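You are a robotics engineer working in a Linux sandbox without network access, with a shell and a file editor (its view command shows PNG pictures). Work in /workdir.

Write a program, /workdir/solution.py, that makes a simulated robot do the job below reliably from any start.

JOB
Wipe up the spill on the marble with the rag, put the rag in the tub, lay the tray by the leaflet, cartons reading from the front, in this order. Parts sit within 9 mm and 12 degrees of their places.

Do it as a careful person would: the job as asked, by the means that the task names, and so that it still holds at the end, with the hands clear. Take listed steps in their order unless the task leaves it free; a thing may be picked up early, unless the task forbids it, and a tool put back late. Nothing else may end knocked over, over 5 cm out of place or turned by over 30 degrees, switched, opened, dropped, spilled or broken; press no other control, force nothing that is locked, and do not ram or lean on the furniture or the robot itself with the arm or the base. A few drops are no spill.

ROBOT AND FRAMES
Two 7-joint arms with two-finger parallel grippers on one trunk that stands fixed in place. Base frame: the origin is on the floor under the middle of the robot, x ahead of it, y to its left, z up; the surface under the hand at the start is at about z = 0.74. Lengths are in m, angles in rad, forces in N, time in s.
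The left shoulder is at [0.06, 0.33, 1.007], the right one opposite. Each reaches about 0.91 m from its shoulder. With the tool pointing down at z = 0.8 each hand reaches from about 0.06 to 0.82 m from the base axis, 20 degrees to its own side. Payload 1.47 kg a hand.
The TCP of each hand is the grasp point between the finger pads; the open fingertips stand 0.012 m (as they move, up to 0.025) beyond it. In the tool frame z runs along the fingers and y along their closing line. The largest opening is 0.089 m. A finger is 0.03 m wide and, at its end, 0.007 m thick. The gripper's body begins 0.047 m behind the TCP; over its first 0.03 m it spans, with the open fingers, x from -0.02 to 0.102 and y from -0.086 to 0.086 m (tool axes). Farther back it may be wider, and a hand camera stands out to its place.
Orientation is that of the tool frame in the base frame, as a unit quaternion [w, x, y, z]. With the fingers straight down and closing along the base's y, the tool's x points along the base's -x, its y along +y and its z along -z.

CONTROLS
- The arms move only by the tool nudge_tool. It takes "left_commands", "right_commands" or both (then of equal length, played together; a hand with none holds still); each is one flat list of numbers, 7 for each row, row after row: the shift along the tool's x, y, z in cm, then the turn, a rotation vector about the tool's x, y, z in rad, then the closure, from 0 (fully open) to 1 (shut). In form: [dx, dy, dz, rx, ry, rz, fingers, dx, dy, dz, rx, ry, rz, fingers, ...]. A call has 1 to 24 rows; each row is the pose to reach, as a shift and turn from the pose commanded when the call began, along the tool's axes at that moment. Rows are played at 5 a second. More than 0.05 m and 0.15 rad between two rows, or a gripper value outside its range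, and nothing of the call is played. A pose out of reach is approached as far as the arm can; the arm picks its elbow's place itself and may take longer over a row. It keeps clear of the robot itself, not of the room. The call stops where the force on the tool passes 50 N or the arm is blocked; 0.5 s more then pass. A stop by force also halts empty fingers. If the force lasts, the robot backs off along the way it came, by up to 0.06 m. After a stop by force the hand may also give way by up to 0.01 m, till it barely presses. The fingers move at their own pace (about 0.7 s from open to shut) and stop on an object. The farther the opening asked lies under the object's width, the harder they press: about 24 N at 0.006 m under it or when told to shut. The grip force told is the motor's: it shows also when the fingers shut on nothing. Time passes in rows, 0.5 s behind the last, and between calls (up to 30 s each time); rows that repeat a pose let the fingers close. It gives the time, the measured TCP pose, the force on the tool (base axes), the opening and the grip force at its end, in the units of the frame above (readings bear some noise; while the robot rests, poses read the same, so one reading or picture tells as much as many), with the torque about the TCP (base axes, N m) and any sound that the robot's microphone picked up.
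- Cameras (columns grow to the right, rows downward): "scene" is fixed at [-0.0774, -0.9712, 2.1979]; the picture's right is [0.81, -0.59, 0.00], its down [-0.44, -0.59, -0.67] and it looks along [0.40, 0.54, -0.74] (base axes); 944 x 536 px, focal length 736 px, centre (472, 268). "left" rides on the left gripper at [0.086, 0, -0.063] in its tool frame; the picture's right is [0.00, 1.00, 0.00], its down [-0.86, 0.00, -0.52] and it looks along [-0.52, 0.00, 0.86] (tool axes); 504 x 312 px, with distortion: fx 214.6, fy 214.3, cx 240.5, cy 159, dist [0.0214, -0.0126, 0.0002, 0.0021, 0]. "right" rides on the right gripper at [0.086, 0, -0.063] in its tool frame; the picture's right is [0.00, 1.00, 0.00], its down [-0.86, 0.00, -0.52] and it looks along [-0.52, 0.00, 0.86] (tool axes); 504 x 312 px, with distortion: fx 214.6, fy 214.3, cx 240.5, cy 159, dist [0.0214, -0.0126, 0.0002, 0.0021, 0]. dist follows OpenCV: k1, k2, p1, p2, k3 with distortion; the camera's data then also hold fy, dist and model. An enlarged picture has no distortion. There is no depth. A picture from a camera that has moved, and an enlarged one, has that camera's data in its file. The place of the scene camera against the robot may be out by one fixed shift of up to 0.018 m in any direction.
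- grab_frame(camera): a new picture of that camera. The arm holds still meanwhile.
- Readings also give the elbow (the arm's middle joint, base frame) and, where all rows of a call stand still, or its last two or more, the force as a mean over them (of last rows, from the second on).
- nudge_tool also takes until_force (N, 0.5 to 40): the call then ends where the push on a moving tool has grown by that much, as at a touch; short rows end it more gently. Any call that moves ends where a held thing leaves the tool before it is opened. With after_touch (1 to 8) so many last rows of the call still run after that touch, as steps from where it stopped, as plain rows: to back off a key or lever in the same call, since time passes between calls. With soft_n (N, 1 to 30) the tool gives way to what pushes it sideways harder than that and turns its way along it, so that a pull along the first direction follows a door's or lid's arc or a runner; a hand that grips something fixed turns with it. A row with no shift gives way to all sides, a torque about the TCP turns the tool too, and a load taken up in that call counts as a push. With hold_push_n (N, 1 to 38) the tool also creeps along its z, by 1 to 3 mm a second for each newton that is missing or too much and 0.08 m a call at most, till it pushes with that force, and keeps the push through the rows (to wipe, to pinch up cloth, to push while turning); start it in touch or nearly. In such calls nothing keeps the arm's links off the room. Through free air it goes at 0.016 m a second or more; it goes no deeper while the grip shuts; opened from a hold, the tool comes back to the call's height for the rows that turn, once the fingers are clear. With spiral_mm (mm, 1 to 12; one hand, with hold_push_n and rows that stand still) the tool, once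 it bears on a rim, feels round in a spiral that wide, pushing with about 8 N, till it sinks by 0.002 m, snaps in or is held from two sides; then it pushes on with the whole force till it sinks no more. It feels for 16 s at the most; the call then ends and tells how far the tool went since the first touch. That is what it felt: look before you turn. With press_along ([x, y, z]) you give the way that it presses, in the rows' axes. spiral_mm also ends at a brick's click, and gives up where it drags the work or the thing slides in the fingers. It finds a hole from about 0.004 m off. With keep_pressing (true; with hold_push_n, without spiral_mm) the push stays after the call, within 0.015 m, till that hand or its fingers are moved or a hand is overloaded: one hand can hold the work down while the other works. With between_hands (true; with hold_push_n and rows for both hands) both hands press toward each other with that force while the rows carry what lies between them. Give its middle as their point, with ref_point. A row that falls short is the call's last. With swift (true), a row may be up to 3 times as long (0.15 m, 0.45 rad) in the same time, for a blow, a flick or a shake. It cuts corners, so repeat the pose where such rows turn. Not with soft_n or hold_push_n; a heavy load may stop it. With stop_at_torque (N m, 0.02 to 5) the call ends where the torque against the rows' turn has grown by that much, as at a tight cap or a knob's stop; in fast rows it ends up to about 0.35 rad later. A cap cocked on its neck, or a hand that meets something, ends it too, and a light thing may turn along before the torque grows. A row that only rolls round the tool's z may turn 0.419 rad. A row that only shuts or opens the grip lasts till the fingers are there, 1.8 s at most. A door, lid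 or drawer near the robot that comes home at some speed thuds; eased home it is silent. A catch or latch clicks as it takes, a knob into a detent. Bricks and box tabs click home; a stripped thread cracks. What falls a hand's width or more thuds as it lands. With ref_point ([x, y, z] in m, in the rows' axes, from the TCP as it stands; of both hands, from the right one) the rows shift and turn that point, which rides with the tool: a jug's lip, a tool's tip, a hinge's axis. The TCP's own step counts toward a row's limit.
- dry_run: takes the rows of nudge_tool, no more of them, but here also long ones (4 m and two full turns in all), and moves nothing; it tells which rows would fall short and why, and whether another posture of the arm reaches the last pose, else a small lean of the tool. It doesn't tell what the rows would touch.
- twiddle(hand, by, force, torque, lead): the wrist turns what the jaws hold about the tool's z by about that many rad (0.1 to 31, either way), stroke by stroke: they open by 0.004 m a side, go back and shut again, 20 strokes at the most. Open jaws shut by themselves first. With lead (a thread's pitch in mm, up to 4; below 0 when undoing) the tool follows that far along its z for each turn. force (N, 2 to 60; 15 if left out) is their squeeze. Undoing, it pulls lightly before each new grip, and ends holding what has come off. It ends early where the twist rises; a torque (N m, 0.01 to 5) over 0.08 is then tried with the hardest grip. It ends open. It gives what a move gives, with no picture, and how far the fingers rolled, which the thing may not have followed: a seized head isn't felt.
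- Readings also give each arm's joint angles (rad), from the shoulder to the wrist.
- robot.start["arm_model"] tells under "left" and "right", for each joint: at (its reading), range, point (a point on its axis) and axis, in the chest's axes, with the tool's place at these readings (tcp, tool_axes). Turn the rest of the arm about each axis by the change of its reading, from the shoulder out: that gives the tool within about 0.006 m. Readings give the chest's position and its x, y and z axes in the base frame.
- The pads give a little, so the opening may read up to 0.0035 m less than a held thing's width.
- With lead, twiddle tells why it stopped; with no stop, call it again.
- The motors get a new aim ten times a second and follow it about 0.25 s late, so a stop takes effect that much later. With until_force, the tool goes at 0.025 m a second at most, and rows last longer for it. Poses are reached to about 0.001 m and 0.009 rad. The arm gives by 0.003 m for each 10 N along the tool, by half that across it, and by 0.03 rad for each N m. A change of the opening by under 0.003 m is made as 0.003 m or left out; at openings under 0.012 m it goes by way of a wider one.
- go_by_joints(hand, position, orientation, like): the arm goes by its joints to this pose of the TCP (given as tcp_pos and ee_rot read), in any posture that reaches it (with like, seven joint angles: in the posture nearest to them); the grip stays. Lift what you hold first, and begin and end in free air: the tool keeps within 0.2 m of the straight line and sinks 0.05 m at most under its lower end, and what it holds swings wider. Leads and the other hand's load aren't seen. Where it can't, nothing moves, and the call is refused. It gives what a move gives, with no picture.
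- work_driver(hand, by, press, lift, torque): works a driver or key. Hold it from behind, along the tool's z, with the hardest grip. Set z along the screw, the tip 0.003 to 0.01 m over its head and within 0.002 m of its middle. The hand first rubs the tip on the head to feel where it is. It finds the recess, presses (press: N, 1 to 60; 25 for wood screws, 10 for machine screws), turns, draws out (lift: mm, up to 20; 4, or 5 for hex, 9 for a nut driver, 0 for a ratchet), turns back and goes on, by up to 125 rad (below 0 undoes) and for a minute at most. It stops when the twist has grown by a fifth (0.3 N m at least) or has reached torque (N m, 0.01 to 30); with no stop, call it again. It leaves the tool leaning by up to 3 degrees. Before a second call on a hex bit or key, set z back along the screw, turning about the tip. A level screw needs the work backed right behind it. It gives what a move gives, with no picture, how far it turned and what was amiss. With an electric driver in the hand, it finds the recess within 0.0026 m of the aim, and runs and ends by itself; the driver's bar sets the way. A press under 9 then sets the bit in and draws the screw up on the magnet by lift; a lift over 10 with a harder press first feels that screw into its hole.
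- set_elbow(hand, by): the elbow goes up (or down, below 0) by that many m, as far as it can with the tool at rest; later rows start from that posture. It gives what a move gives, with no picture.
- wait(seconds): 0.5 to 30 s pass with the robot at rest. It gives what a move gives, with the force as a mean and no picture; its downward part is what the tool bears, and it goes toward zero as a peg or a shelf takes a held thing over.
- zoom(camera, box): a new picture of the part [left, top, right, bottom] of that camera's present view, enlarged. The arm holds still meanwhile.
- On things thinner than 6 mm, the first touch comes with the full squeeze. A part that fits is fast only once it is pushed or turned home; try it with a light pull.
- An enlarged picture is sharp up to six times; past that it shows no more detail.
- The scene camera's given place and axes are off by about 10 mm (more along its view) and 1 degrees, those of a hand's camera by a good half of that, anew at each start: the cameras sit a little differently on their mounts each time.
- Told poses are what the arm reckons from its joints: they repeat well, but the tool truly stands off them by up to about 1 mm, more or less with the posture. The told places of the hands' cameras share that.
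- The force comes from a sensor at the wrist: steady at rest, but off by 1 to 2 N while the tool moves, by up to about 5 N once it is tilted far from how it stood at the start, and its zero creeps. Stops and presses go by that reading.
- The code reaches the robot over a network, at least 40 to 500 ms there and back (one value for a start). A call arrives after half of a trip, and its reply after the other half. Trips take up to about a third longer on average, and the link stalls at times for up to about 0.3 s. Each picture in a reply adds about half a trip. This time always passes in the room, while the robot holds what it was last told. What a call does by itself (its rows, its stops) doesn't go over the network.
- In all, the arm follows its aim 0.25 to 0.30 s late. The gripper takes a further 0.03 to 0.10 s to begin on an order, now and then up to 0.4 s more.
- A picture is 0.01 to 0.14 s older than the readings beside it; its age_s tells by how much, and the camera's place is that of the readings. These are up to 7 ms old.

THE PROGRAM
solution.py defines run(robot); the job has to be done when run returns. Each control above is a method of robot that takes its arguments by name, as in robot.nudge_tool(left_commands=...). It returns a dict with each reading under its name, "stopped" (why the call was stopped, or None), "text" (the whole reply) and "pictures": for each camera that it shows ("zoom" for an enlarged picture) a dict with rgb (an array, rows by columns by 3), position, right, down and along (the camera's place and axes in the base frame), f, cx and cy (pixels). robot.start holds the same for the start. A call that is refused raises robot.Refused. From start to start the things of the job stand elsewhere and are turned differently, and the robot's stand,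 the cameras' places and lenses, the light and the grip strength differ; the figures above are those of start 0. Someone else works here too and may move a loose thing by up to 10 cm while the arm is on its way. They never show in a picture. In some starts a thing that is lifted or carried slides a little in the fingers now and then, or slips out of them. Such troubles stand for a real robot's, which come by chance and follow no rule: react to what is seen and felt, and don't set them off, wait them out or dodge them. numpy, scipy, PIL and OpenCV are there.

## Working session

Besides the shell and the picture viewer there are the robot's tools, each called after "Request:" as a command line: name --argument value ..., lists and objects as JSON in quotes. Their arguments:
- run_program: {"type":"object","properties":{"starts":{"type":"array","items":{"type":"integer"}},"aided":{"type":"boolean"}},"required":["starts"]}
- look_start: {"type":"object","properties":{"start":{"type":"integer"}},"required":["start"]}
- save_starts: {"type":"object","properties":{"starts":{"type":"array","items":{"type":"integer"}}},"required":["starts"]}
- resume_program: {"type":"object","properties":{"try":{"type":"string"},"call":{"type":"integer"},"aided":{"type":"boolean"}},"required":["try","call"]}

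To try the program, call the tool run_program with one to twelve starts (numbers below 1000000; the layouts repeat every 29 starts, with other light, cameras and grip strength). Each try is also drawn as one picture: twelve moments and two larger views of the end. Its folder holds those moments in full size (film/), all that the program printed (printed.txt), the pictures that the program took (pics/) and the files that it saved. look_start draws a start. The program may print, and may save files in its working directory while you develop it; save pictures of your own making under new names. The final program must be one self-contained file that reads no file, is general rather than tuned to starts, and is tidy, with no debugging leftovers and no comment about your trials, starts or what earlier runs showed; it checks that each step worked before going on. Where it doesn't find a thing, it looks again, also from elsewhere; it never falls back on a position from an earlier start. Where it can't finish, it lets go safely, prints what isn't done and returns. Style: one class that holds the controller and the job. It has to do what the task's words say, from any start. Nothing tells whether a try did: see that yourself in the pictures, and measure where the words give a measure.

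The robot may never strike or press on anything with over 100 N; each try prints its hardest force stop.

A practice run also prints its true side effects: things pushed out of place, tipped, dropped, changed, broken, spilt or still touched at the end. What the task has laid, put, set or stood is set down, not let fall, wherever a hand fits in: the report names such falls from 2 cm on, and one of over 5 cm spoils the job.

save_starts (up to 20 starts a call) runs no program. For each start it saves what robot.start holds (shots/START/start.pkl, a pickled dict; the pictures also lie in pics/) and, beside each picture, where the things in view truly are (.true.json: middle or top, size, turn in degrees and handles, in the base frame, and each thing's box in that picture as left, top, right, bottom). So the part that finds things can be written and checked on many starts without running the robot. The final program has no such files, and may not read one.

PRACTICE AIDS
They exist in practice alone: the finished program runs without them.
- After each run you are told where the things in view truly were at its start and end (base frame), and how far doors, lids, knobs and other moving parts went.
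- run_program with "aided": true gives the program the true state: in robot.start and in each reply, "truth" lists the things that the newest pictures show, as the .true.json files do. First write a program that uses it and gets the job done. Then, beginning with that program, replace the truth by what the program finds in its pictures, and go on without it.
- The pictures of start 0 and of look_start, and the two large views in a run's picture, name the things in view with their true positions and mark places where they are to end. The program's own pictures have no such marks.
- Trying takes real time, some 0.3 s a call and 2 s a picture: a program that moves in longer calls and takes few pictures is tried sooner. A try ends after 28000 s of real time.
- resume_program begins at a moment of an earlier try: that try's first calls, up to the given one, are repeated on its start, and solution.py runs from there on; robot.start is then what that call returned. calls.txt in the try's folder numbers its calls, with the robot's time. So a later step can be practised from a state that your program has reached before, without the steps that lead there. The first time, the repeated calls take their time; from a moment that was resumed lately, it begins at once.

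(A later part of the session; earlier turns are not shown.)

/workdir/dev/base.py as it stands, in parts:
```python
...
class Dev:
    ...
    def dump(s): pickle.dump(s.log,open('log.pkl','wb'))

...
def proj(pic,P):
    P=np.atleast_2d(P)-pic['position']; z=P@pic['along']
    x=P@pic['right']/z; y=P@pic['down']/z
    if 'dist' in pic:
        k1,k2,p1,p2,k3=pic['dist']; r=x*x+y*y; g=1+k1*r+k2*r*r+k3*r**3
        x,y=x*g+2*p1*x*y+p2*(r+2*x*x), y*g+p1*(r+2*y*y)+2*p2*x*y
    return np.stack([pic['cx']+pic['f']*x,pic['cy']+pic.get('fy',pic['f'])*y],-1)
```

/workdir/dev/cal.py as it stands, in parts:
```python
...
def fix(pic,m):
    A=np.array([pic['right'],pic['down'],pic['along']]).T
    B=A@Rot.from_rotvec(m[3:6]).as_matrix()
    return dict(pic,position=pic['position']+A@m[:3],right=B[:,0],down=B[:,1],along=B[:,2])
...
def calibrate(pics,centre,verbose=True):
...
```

View /workdir/tmp/a.png

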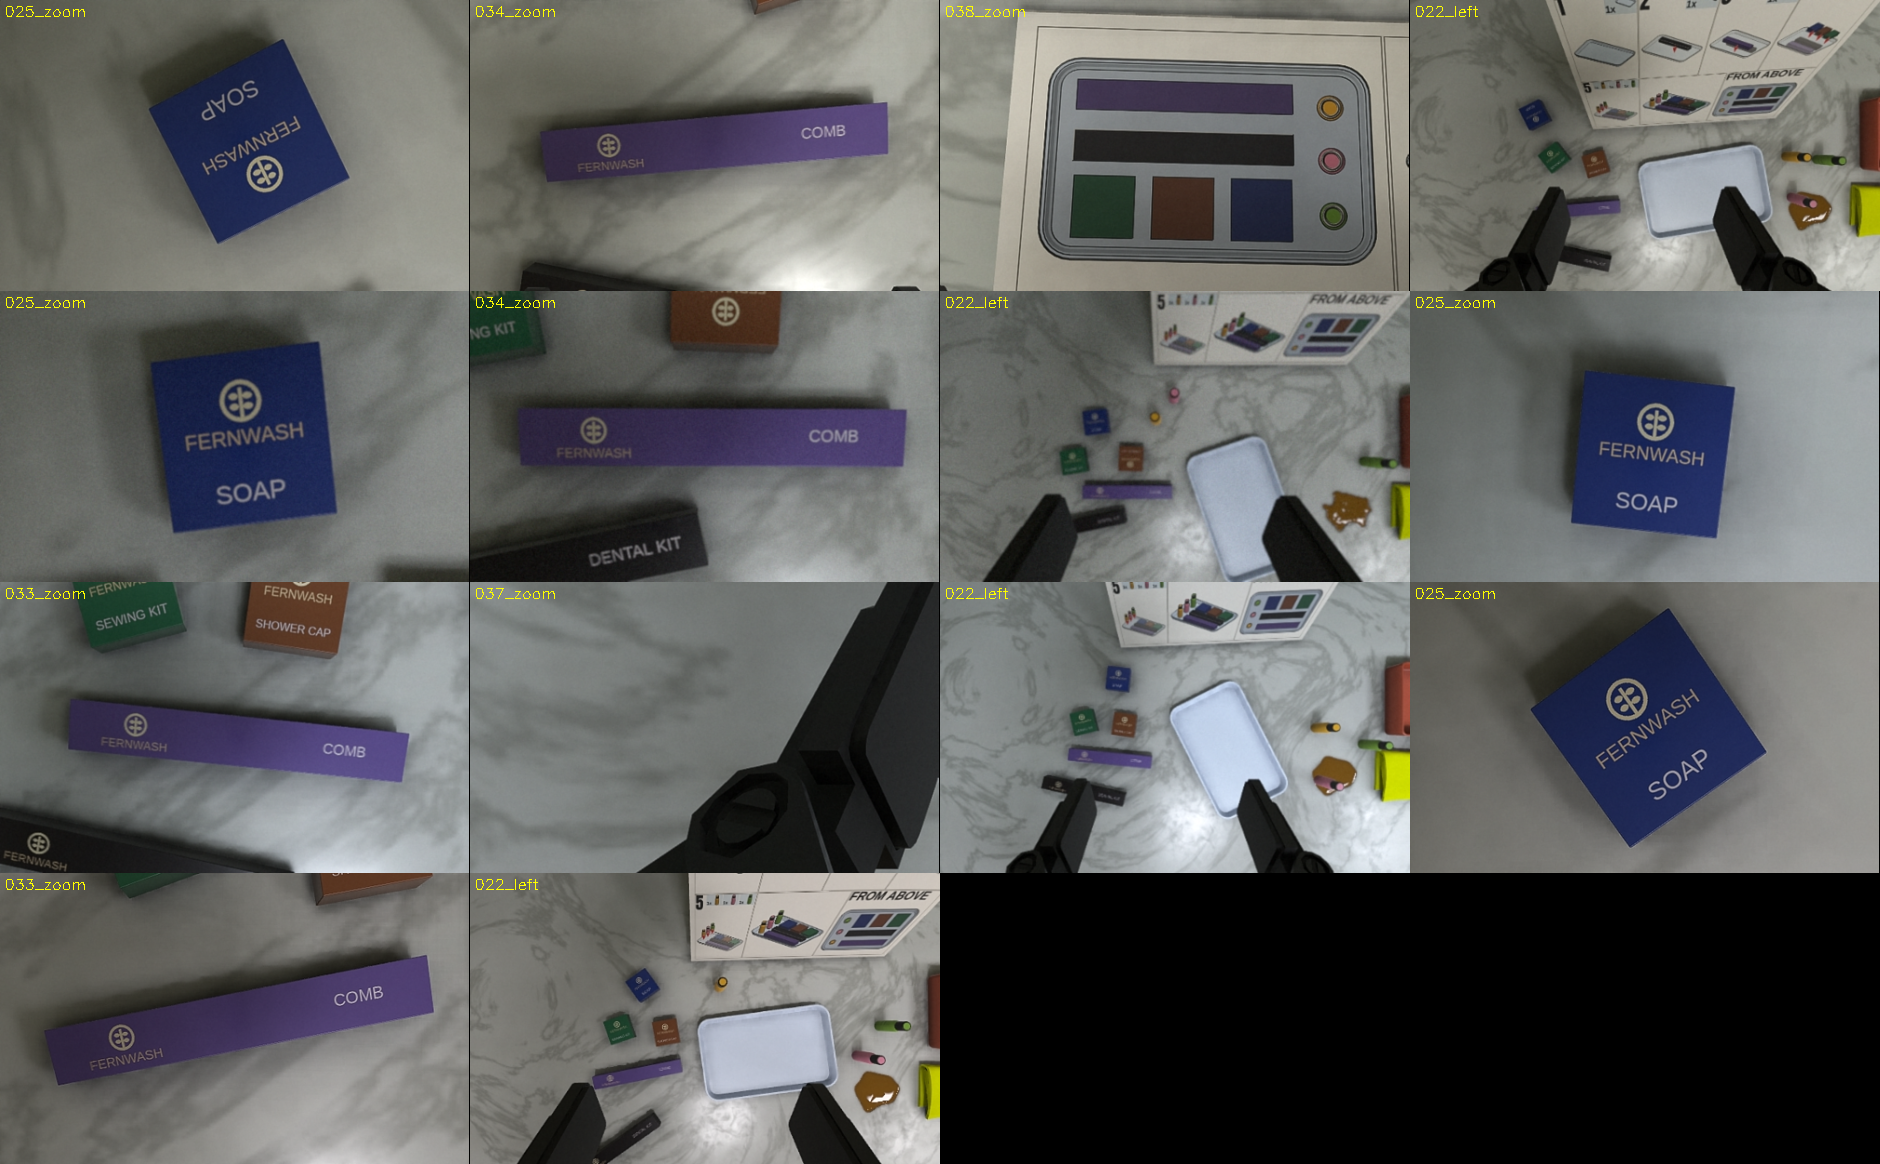

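```bash
cd /workdir
cat > tmp/plan.py <<'EOF'
import cv2,numpy as np
from scipy.optimize import least_squares
im=cv2.imread('runs/011_start0/pics/038_zoom.png'); k=504/470
g=cv2.cvtColor(im,cv2.COLOR_BGR2GRAY).astype(np.float32)
# rough homography from carton corners (montage px) then refine with the outer edges
src=np.float32([[1077-940,79],[1293-940,84],[1292-940,241],[1070-940,237]])*k
dst=np.float32([[116,-70],[-74,-70],[-74,70],[116,70]])
S=4; toS=lambda d: np.float32(np.c_[(d[:,0]+160)*S,(100-d[:,1])*S])
H=cv2.getPerspectiveTransform(src,toS(dst))
for it in range(3):
    r=cv2.warpPerspective(im,H,(320*S,200*S),flags=cv2.INTER_CUBIC); G=cv2.cvtColor(r,cv2.COLOR_BGR2GRAY).astype(float)
    def edge(prof,x0):  # outermost crossing from the paper
        t=(np.median(prof[:12])+prof.min())/2; i=np.argmax(prof<t); return x0+i-1+(prof[i-1]-t)/(prof[i-1]-prof[i])
    L=[(edge(G[y,50:110],50),y) for y in range(160,640,10)]
    Rr=[(1240-edge(G[y,1240:1170:-1],0),y) for y in range(160,640,10)]
    T=[(x,edge(G[20:80,x],20)) for x in range(200,1080,10)]
    B=[(x,780-edge(G[780:720:-1,x],0)) for x in range(200,1080,10)]
    ln=lambda P:(lambda v:np.cross([v[2],v[3],1],[v[2]+v[0],v[3]+v[1],1]))(cv2.fitLine(np.float32(P),cv2.DIST_HUBER,0,.01,.01).ravel())
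    X=lambda a,b:(lambda c:c[:2]/c[2])(np.cross(ln(a),ln(b)))
    q=np.float32([X(L,T),X(Rr,T),X(Rr,B),X(L,B)])
    H=cv2.getPerspectiveTransform(q,toS(np.array([[-142.3,89.3],[142.3,89.3],[142.3,-89.3],[-142.3,-89.3]])))@H
cv2.imwrite('tmp/a.png',r)
hsv=cv2.cvtColor(cv2.GaussianBlur(r,(0,0),1),cv2.COLOR_BGR2HSV)
m=((hsv[...,1]>80)|(hsv[...,2]<70)).astype(np.uint8); m=cv2.morphologyEx(m,cv2.MORPH_OPEN,np.ones((9,9),np.uint8))
n,l,st,c=cv2.connectedComponentsWithStats(m)
for i in range(1,n):
    (x,y),(w,h),a=cv2.minAreaRect(np.argwhere(l==i)[:,::-1].astype(np.float32))
    print('%.1f %.1f  size %.1f %.1f ang %.1f'%(x/S-160,100-y/S,w/S,h/S,a),r[int(y),int(x)][::-1])
EOF
python3 tmp/plan.py
```

```text
-45.0 44.0  size 52.5 53.5 ang -0.0 [29 33 52]
21.9 44.1  size 53.8 52.8 ang 90.0 [60 39 30]
88.9 44.0  size 53.5 52.8 ang 90.0 [34 52 38]
-110.8 52.6  size 9.3 22.8 ang 44.5 [46 50 35]
-104.9 46.8  size 14.5 14.2 ang 90.0 [63 85 30]
-105.0 -0.9  size 13.2 13.5 ang 90.0 [138  78  86]
21.5 -8.5  size 27.5 189.5 ang 90.0 [35 34 32]
-105.8 -38.0  size 2.9 9.6 ang 88.0 [107  89  63]
-105.7 -48.1  size 16.1 15.0 ang 45.0 [147 104  30]
-29.4 -48.4  size 10.2 20.2 ang 90.0 [58 48 72]
95.1 -45.2  size 4.0 5.2 ang 90.0 [63 53 78]
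-62.0 -46.2  size 5.5 9.0 ang 90.0 [58 48 71]
-6.6 -46.6  size 5.2 10.4 ang 68.2 [56 46 68]
1.6 -46.0  size 5.0 4.2 ang 90.0 [57 47 71]
42.2 -46.4  size 5.8 5.5 ang 90.0 [60 50 75]
55.0 -45.8  size 4.5 5.0 ang 90.0 [60 51 75]
-116.1 -47.8  size 7.0 2.8 ang 90.0 [84 70 47]
34.1 -45.1  size 2.2 2.2 ang 90.0 [60 50 75]
-95.6 -48.3  size 2.7 7.6 ang 2.6 [138 117  82]
18.0 -46.2  size 3.0 3.5 ang 90.0 [58 48 72]
48.9 -46.6  size 3.8 5.2 ang 90.0 [60 50 76]
64.2 -46.4  size 3.8 4.5 ang 90.0 [60 50 74]
-15.1 -47.5  size 5.0 5.8 ang 90.0 [60 49 72]
83.1 -47.8  size 5.5 4.2 ang 90.0 [62 51 76]
105.5 -46.4  size 2.8 2.0 ang 90.0 [65 54 80]
71.6 -46.5  size 2.0 2.2 ang 90.0 [63 53 79]
29.8 -47.0  size 2.0 2.0 ang 90.0 [59 49 74]
111.6 -47.5  size 3.0 5.2 ang 90.0 [65 54 81]
-43.0 -51.0  size 9.0 6.0 ang 90.0 [58 48 73]
8.5 -48.6  size 2.8 2.5 ang 90.0 [58 47 71]
68.4 -48.8  size 2.5 2.2 ang 90.0 [63 52 77]
74.4 -49.0  size 2.5 2.2 ang 90.0 [63 52 77]
-66.9 -50.1  size 3.8 2.8 ang 90.0 [58 47 70]
-50.0 -50.2  size 2.0 2.0 ang 90.0 [55 46 69]
36.5 -51.4  size 4.8 4.5 ang 90.0 [60 50 74]
90.2 -51.1  size 3.8 4.5 ang 90.0 [61 51 76]
78.1 -51.0  size 2.5 2.2 ang 90.0 [62 52 78]
62.0 -54.5  size 9.0 7.5 ang 90.0 [61 52 75]
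108.6 -58.4  size 16.8 8.8 ang 90.0 [66 56 81]
-9.9 -52.8  size 4.0 2.8 ang 90.0 [55 44 69]
94.4 -51.8  size 2.5 2.8 ang 90.0 [62 51 76]
-15.5 -53.9  size 5.8 7.0 ang 90.0 [58 48 73]
11.4 -53.0  size 2.5 2.2 ang 90.0 [60 49 74]
50.0 -53.6  size 2.8 2.0 ang 90.0 [61 49 75]
73.4 -53.1  size 2.2 2.8 ang 90.0 [61 51 77]
-27.5 -58.5  size 12.0 5.5 ang 90.0 [59 49 73]
19.0 -55.0  size 3.5 2.0 ang 90.0 [59 49 74]
92.0 -56.8  size 6.0 4.5 ang 90.0 [64 52 78]
88.9 -55.1  size 2.2 2.2 ang 90.0 [62 52 77]
-0.4 -56.0  size 2.0 2.2 ang 90.0 [60 49 73]
10.5 -58.8  size 5.0 11.3 ang 43.8 [59 49 74]
95.7 -58.9  size 3.8 7.7 ang 9.5 [62 51 76]
72.9 -56.6  size 2.2 2.2 ang 90.0 [64 53 78]
82.2 -57.4  size 2.2 2.0 ang 90.0 [60 50 75]
-69.5 -57.5  size 2.0 2.0 ang 90.0 [58 48 71]
48.1 -58.1  size 2.2 2.8 ang 90.0 [62 51 77]
101.6 -59.0  size 2.5 2.2 ang 90.0 [62 52 77]
-41.4 -60.2  size 3.0 2.8 ang 90.0 [58 47 69]
-59.8 -62.9  size 3.7 8.9 ang 39.8 [57 46 68]
34.9 -62.4  size 6.8 3.2 ang 90.0 [60 50 74]
46.2 -61.9  size 4.2 3.0 ang 90.0 [61 50 74]
-51.2 -61.4  size 2.8 4.0 ang 90.0 [56 46 68]
31.1 -61.8  size 3.5 3.2 ang 90.0 [62 50 76]
60.6 -61.9  size 3.2 2.8 ang 90.0 [61 50 75]
65.7 -63.8  size 7.2 4.7 ang 80.0 [63 52 77]
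79.2 -61.5  size 2.5 2.5 ang 90.0 [62 51 76]
51.1 -61.5  size 2.0 3.2 ang 90.0 [62 50 75]
86.2 -62.2  size 3.5 3.5 ang 90.0 [62 51 77]
2.6 -62.6  size 2.2 2.8 ang 90.0 [58 47 71]
76.1 -63.8  size 4.0 2.8 ang 90.0 [63 53 78]
-7.1 -63.6  size 2.8 2.2 ang 90.0 [57 47 70]
-42.4 -64.2  size 2.5 2.8 ang 90.0 [56 45 68]
81.4 -64.4  size 2.2 3.2 ang 90.0 [62 51 79]
18.9 -64.9  size 2.8 2.8 ang 90.0 [58 48 74]
15.9 -65.6  size 2.8 2.2 ang 90.0 [60 48 72]
51.0 -65.5  size 2.0 2.5 ang 90.0 [60 51 75]
```

View /workdir/tmp/a.png

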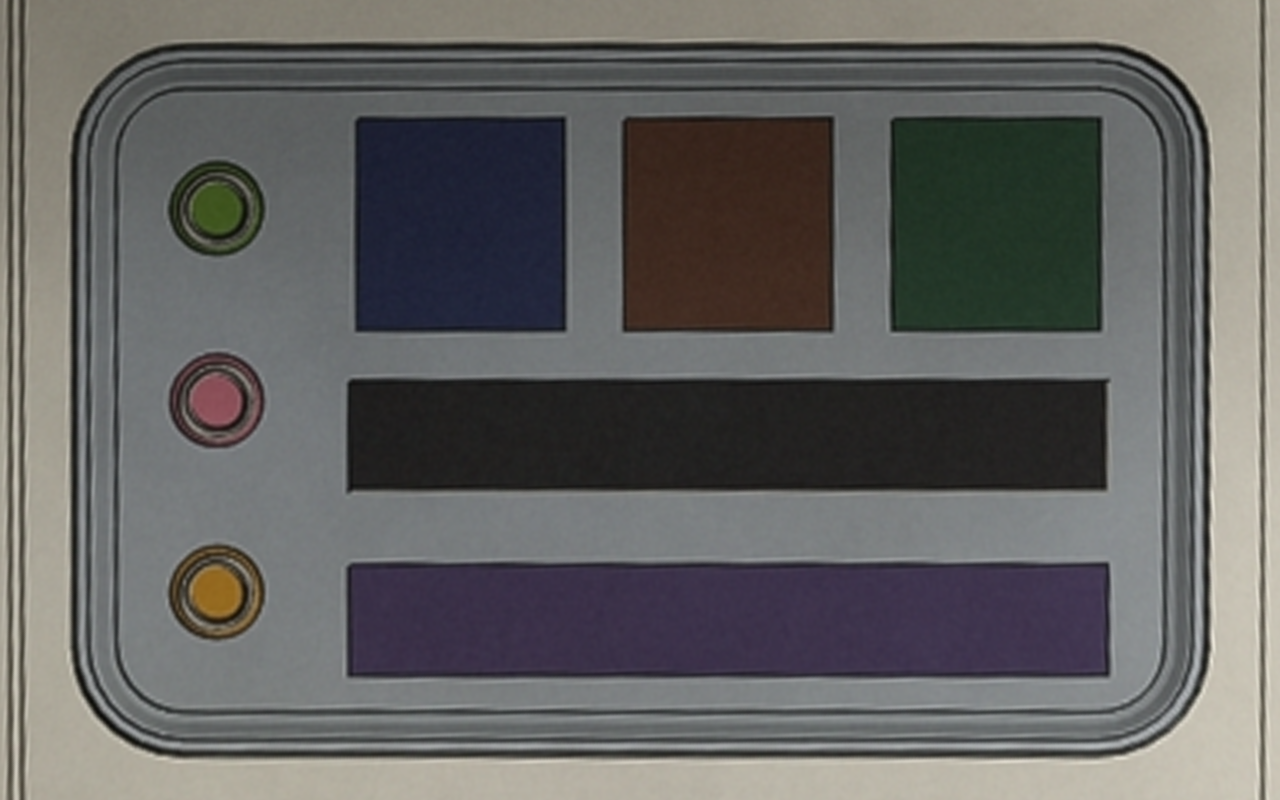

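```bash
cd /workdir
cat > dev/data.py <<'EOF'
import numpy as np, cv2, json, glob, pickle, sys, os
sys.path.insert(0,'/workdir/dev')
import cal
def load(d):
    out=[]
    for f in sorted(glob.glob(d+'/pics/*.json')):
        if 'scene' in f or 'true' in f: continue
        p={k:(np.array(v) if isinstance(v,list) else v) for k,v in json.load(open(f)).items()}
        p['rgb']=cv2.imread(f[:-4]+'png')[...,::-1].copy(); p['file']=f; p['cam']=f.split('_')[-1][:-5]; out.append(p)
    return out
def truth(s):
    T={}
    for c in ('scene','left','right'):
        for t in json.load(open(f'/workdir/shots/{s%29}/pics/000_{c}.true.json'))['things']: T[t['name']]=t
    return T
if __name__=='__main__':
    D=[]
    for d in sorted(glob.glob('runs/010_start*')+glob.glob('runs/011_start*')):
        s=int(d.split('start')[1]); P=load(d); T=truth(s)
        for h in ('left','right'):
            Q=[p for p in P if p['cam']==h]
            n=3 if '010' in d else 4
            print(d,h,end=' ')
            m=cal.calibrate(Q[1:1+n],(0.5,0.25 if h=='left' else -0.2),False); print((m[:3]*1000).round(1),np.degrees(m[3:6]).round(2))
            if h=='left': Q+=[p for p in P if p['cam']=='zoom'][:2]
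            for p in Q: D.append(dict(cal.fix(p,m),T=T,start=s,raw=p,mount=m[:6],hand=h))
    pickle.dump(D,open('tmp/D.pkl','wb'))
EOF
python3 dev/data.py | tail -8; cat > tmp/stats.py <<'EOF'
import pickle,sys,numpy as np,cv2
sys.path.insert(0,'dev'); from base import proj
D=pickle.load(open('tmp/D.pkl','rb'))
S={}
def white(rgb):
    a=rgb[::3,::3].reshape(-1,3).astype(float)+1
    g=a.mean(1); k=((a.max(1)-a.min(1))/g<0.3)&(g>45)&(g<245)
    return np.median(a[k]/g[k,None],0)*np.median(g[k])
W=[]
for p in D:
    if p['cam']=='zoom': continue
    w=white(p['rgb']); W.append(w); im=cv2.GaussianBlur(p['rgb'].astype(np.float32),(0,0),0.7)/w
    def add(n,P):
        uv=proj(p,np.array(P)); 
        if ((np.array(P)-p['position'])@p['along']).min()<0.05: return
        k=(uv[:,0]>3)&(uv[:,0]<500)&(uv[:,1]>3)&(uv[:,1]<185)
        if k.sum()<len(k)*0.8: return
        u,v=uv[k].round().astype(int).T; S.setdefault(n,[]).append(np.median(im[v,u],0))
    for n,t in p['T'].items():
        c=np.array(t.get('centre',t.get('top'))); a=np.radians(t.get('yaw',0)); ex=np.array([np.cos(a),np.sin(a),0]); ey=np.array([-np.sin(a),np.cos(a),0])
        if 'bottle' in n: add(n,[[c[0],c[1],0.798]]); 
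        if 'bottle' in n and np.linalg.norm((c-p['position'])[:2])>0.2: add(n+' side',[[c[0],c[1],0.755]])
        if 'carton' in n: add(n,[np.r_[c[:2],0.758]+ex*i*t['size'][0]+ey*j*t['size'][1] for i in np.linspace(-.4,.4,7) for j in np.linspace(-.3,.3,5)])
        if n in('guest tray','tub','rag'): add(n,[np.r_[c[:2],0.745]+ex*i+ey*j for i in np.linspace(-.03,.03,7) for j in np.linspace(-.03,.03,5)])
        if n=='guest tray': add('rim',[np.r_[c[:2],0.756]+ex*i+ey*j for i in np.linspace(-.1,.1,7) for j in (-.086,.086)])
        if n=='rag': add('spill',[[c[0]-0.003+i,c[1]+0.15+j,0.74] for i in (-.01,0,.01) for j in (-.01,0,.01)]); add('marble',[[c[0]-0.15+i,c[1]+0.15+j,0.74] for i in (-.01,0,.01) for j in (-.01,0,.01)]); add('marble2',[[c[0]+0.27+i,c[1]+0.85+j,0.74] for i in (-.01,0,.01) for j in (-.01,0,.01)])
        if n=='leaflet': add(n,[np.r_[c[:2],0.76]-ey*0.08+ex*i for i in np.linspace(-.18,.05,9)])
print('white',np.min(W,0),np.max(W,0), (np.array(W)/np.mean(W,1)[:,None]).min(0),(np.array(W)/np.mean(W,1)[:,None]).max(0))
for n,v in S.items():
    v=np.array(v,np.float32); h=cv2.cvtColor(v[None],cv2.COLOR_RGB2HSV)[0]
    H=h[:,0]; m=np.degrees(np.angle(np.exp(1j*np.radians(H)).mean()))%360; H=(H-m+180)%360-180+m
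    q=lambda x,d: np.percentile(x,[1,10,50,90,99]).round(d)
    print(n.ljust(24),len(v),'H',q(H,0),'S',q(h[:,1],2),'V',q(h[:,2],2))
EOF
python3 tmp/stats.py
```

```text
runs/011_start2 left [ 5.3 -4.  12.5] [ 0.4   0.74 -0.1 ]
runs/011_start2 right [ 1.7 -1.3  9.5] [-0.27  0.37 -0.03]
runs/011_start21 left [-0.7 -2.5 15.8] [ 0.01 -0.04 -0.13]
runs/011_start21 right [ 0.3  2.2 -3.7] [-0.55  0.31 -0.32]
runs/011_start24 left [ 1.  -2.5 11.1] [-0.59 -0.27 -0.39]
runs/011_start24 right [ 3.   1.5 13.2] [-0.2   0.6  -0.09]
runs/011_start8 left [-1.9  1.5 15.9] [ 0.93  0.02 -0.27]
runs/011_start8 right [ 2.   4.2 13. ] [-0.2  -0.22  0.3 ]
white [93.71076923 95.88       90.15384615] [182.90239044 178.58576642 178.77816291] [0.94657884 0.99297418 0.87116849] [1.12490995 1.02958285 1.04850569]
guest tray               28 H [219. 223. 224. 225. 226.] S [0.12 0.13 0.14 0.15 0.15] V [1.08 1.24 1.47 1.59 1.61]
comb carton              37 H [256. 258. 259. 261. 262.] S [0.39 0.4  0.43 0.45 0.47] V [0.54 0.59 0.66 0.73 0.83]
rag                      56 H [-110.   62.   62.   85.  237.] S [0.   0.02 1.   1.   1.  ] V [0.77 0.93 1.14 1.3  1.47]
spill                    57 H [17. 35. 35. 36. 36.] S [0.51 0.79 0.81 0.83 0.84] V [0.63 0.64 0.68 0.74 0.79]
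marble2                  23 H [-50.  58.  69.  78. 197.] S [0.   0.01 0.02 0.04 0.06] V [0.66 0.69 0.8  0.92 1.14]
rim                      4 H [223. 223. 223. 226. 227.] S [0.12 0.12 0.14 0.15 0.16] V [1.25 1.27 1.35 1.38 1.39]
soap carton              37 H [224. 229. 230. 231. 232.] S [0.28 0.55 0.62 0.67 0.7 ] V [0.45 0.49 0.58 0.79 1.1 ]
shower cap carton        60 H [18. 19. 21. 22. 23.] S [0.48 0.52 0.56 0.59 0.61] V [0.46 0.52 0.66 0.78 0.81]
sewing kit carton        46 H [133. 140. 145. 149. 169.] S [0.16 0.4  0.49 0.53 0.56] V [0.34 0.37 0.49 0.6  0.88]
shampoo bottle           51 H [-45.  83.  85. 245. 256.] S [0.   0.02 0.58 0.63 0.64] V [0.41 0.69 0.93 1.14 1.51]
conditioner bottle       37 H [211. 234. 340. 344. 392.] S [0.01 0.02 0.38 0.4  0.41] V [0.8  0.88 1.18 1.3  1.65]
conditioner bottle side  29 H [224. 318. 341. 344. 347.] S [0.05 0.33 0.4  0.41 0.42] V [0.79 0.83 0.97 1.12 1.53]
bath gel bottle          41 H [-137. -126.   41.   42.   48.] S [0.01 0.04 0.76 0.81 0.83] V [0.77 1.02 1.21 1.51 1.69]
bath gel bottle side     37 H [-137. -103.   39.   41.   89.] S [0.01 0.09 0.76 0.81 0.84] V [0.77 0.81 0.98 1.17 1.55]
shampoo bottle side      35 H [-18.  82.  85. 223. 252.] S [0.02 0.14 0.57 0.62 0.66] V [0.55 0.57 0.69 1.48 1.75]
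marble                   48 H [134. 184. 235. 267. 321.] S [0.   0.   0.01 0.02 0.02] V [1.05 1.08 1.12 1.21 1.29]
tub                      31 H [-158. -135.   10.   51.  161.] S [0.01 0.01 0.65 0.68 0.69] V [0.69 0.78 0.92 1.35 1.61]
dental kit carton        21 H [261. 308. 366. 380. 389.] S [0.04 0.06 0.12 0.16 0.19] V [0.12 0.14 0.17 0.25 0.27]
leaflet                  6 H [-4. -2. 14. 20. 24.] S [0.02 0.03 0.03 0.05 0.06] V [1.02 1.09 1.26 1.45 1.47]
```

```bash
cd /workdir
cat > tmp/stats2.py <<'EOF'
import pickle,sys,numpy as np,cv2
sys.path.insert(0,'dev'); from base import proj
D=pickle.load(open('tmp/D.pkl','rb'))
for s in (0,2,41,52):
  for h in ('left','right'):
    o=[]
    for p in D:
        if p['start']!=s or p['hand']!=h: continue
        a=p['rgb'][::3,::3].reshape(-1,3).astype(float)+1
        g=a.mean(1); k=((a.max(1)-a.min(1))/g<0.3)&(g>45)&(g<245)
        c=np.median(a[k]/g[k,None],0); o.append('%.3f/%.3f/%d'%(c[0],c[2],np.median(g[k])))
    print(s,h,' '.join(o))
# rectify leaflet
p=[p for p in D if p['start']==0 and p['file'].endswith('022_left.png')][0]
t=p['T']['leaflet']; a=np.radians(t['yaw']); c=np.array(t['centre']); ex=np.array([np.cos(a),np.sin(a),0]); ey=np.array([-np.sin(a),np.cos(a),0])
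tiles=[]
for st,fn in ((0,'022_left.png'),(21,'022_left.png')):
    p=[p for p in D if p['start']==st and p['file'].endswith(fn)][0]
    t=p['T']['leaflet']; a=np.radians(t['yaw']); c=np.array(t['centre']); ex=np.array([np.cos(a),np.sin(a),0]); ey=np.array([-np.sin(a),np.cos(a),0])
    foot=np.r_[c[:2],0.742]-ey*0.0955; up=ey*0.191+[0,0,0.262]; up/=np.linalg.norm(up)
    U,V=np.meshgrid(np.arange(-0.25,0.25,0.0005),np.arange(0.15,-0.02,-0.0005))
    uv=proj(p,(foot+U[...,None]*ex+V[...,None]*up).reshape(-1,3)).reshape(U.shape+(2,)).astype(np.float32)
    tiles.append(cv2.remap(p['rgb'][...,::-1],uv,None,cv2.INTER_CUBIC))
cv2.imwrite('tmp/a.png',np.vstack(tiles))
EOF
python3 tmp/stats2.py
```

```text
0 left 1.023/0.953/140 1.022/0.955/135 1.021/0.958/135 1.020/0.960/137 1.026/0.947/125 1.029/0.941/107 1.027/0.947/116 1.026/0.949/120 1.024/0.953/123 1.028/0.947/128 1.026/0.948/115 1.026/0.950/124
0 right 1.121/0.877/149 1.120/0.879/141 1.118/0.883/163 1.120/0.879/140 1.123/0.870/132
2 left 0.947/1.045/128 0.947/1.047/128 0.947/1.047/140 0.946/1.048/135 0.949/1.040/135 0.952/1.034/100 0.949/1.042/121 0.948/1.044/136 0.948/1.044/123 0.948/1.045/123 0.947/1.045/113 0.948/1.044/125
2 right 0.971/1.022/147 0.971/1.023/134 0.970/1.025/152 0.970/1.024/154 0.971/1.019/130
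41 left 1.082/0.909/132 1.083/0.904/130 1.084/0.904/125 1.082/0.908/131
41 right 0.998/0.972/133 1.000/0.971/128 1.000/0.972/129 0.998/0.972/137
52 left 1.024/0.963/128 1.025/0.960/124 1.027/0.959/108 1.025/0.963/121
52 right 1.007/0.998/155 1.006/1.000/144 1.005/1.002/141 1.005/1.000/148Traceback (most recent call last):
  File "/workdir/tmp/stats2.py", line 14, in <module>
    p=[p for p in D if p['start']==0 and p['file'].endswith('022_left.png')][0]
      ~~~~~~~~~~~~~~~~~~~~~~~~~~~~~~~~~~~~~~~~~~~~~~~~~~~~~~~~~~~~~~~~~~~~~~^^^
IndexError: list index out of range
```

View /workdir/tmp/a.png

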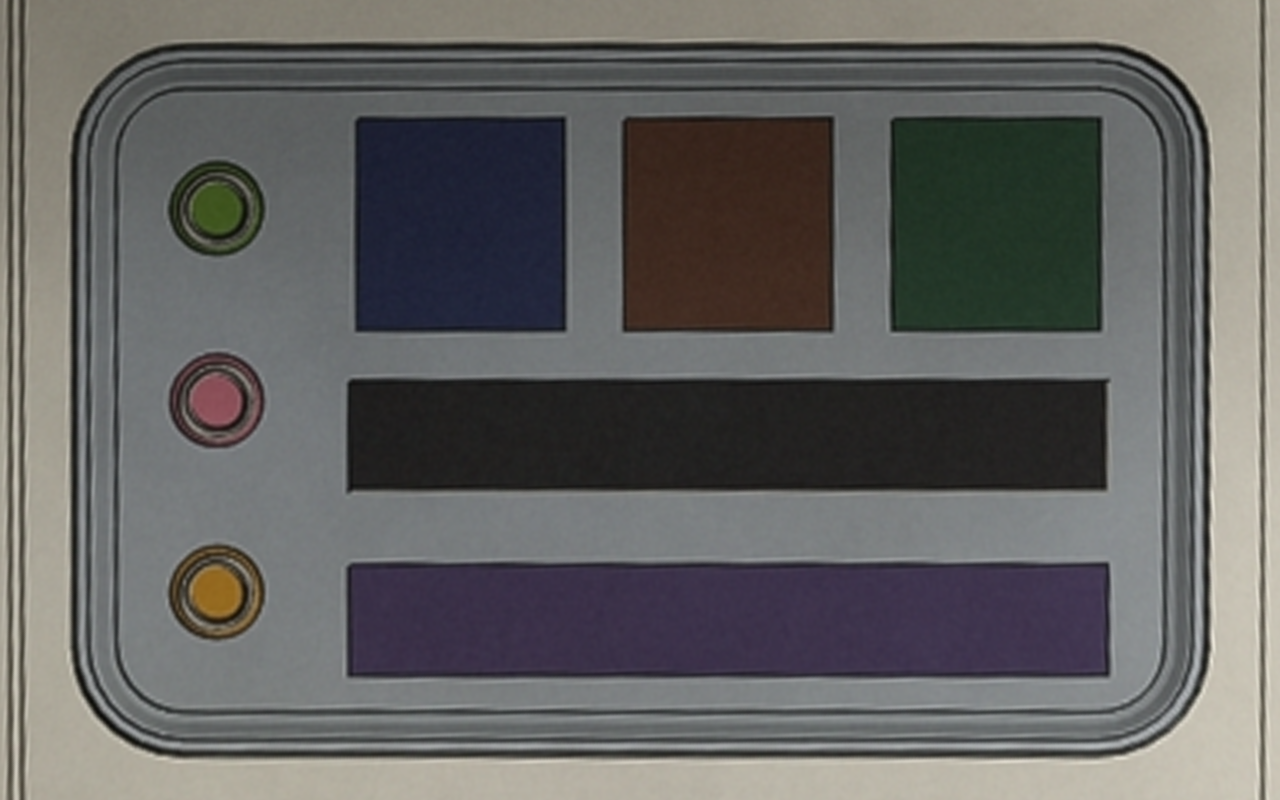

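```bash
cd /workdir; sed -i "s/022_left.png/022_left.json/g" tmp/stats2.py; python3 tmp/stats2.py | tail -1
```

```text
52 right 1.007/0.998/155 1.006/1.000/144 1.005/1.002/141 1.005/1.000/148
```

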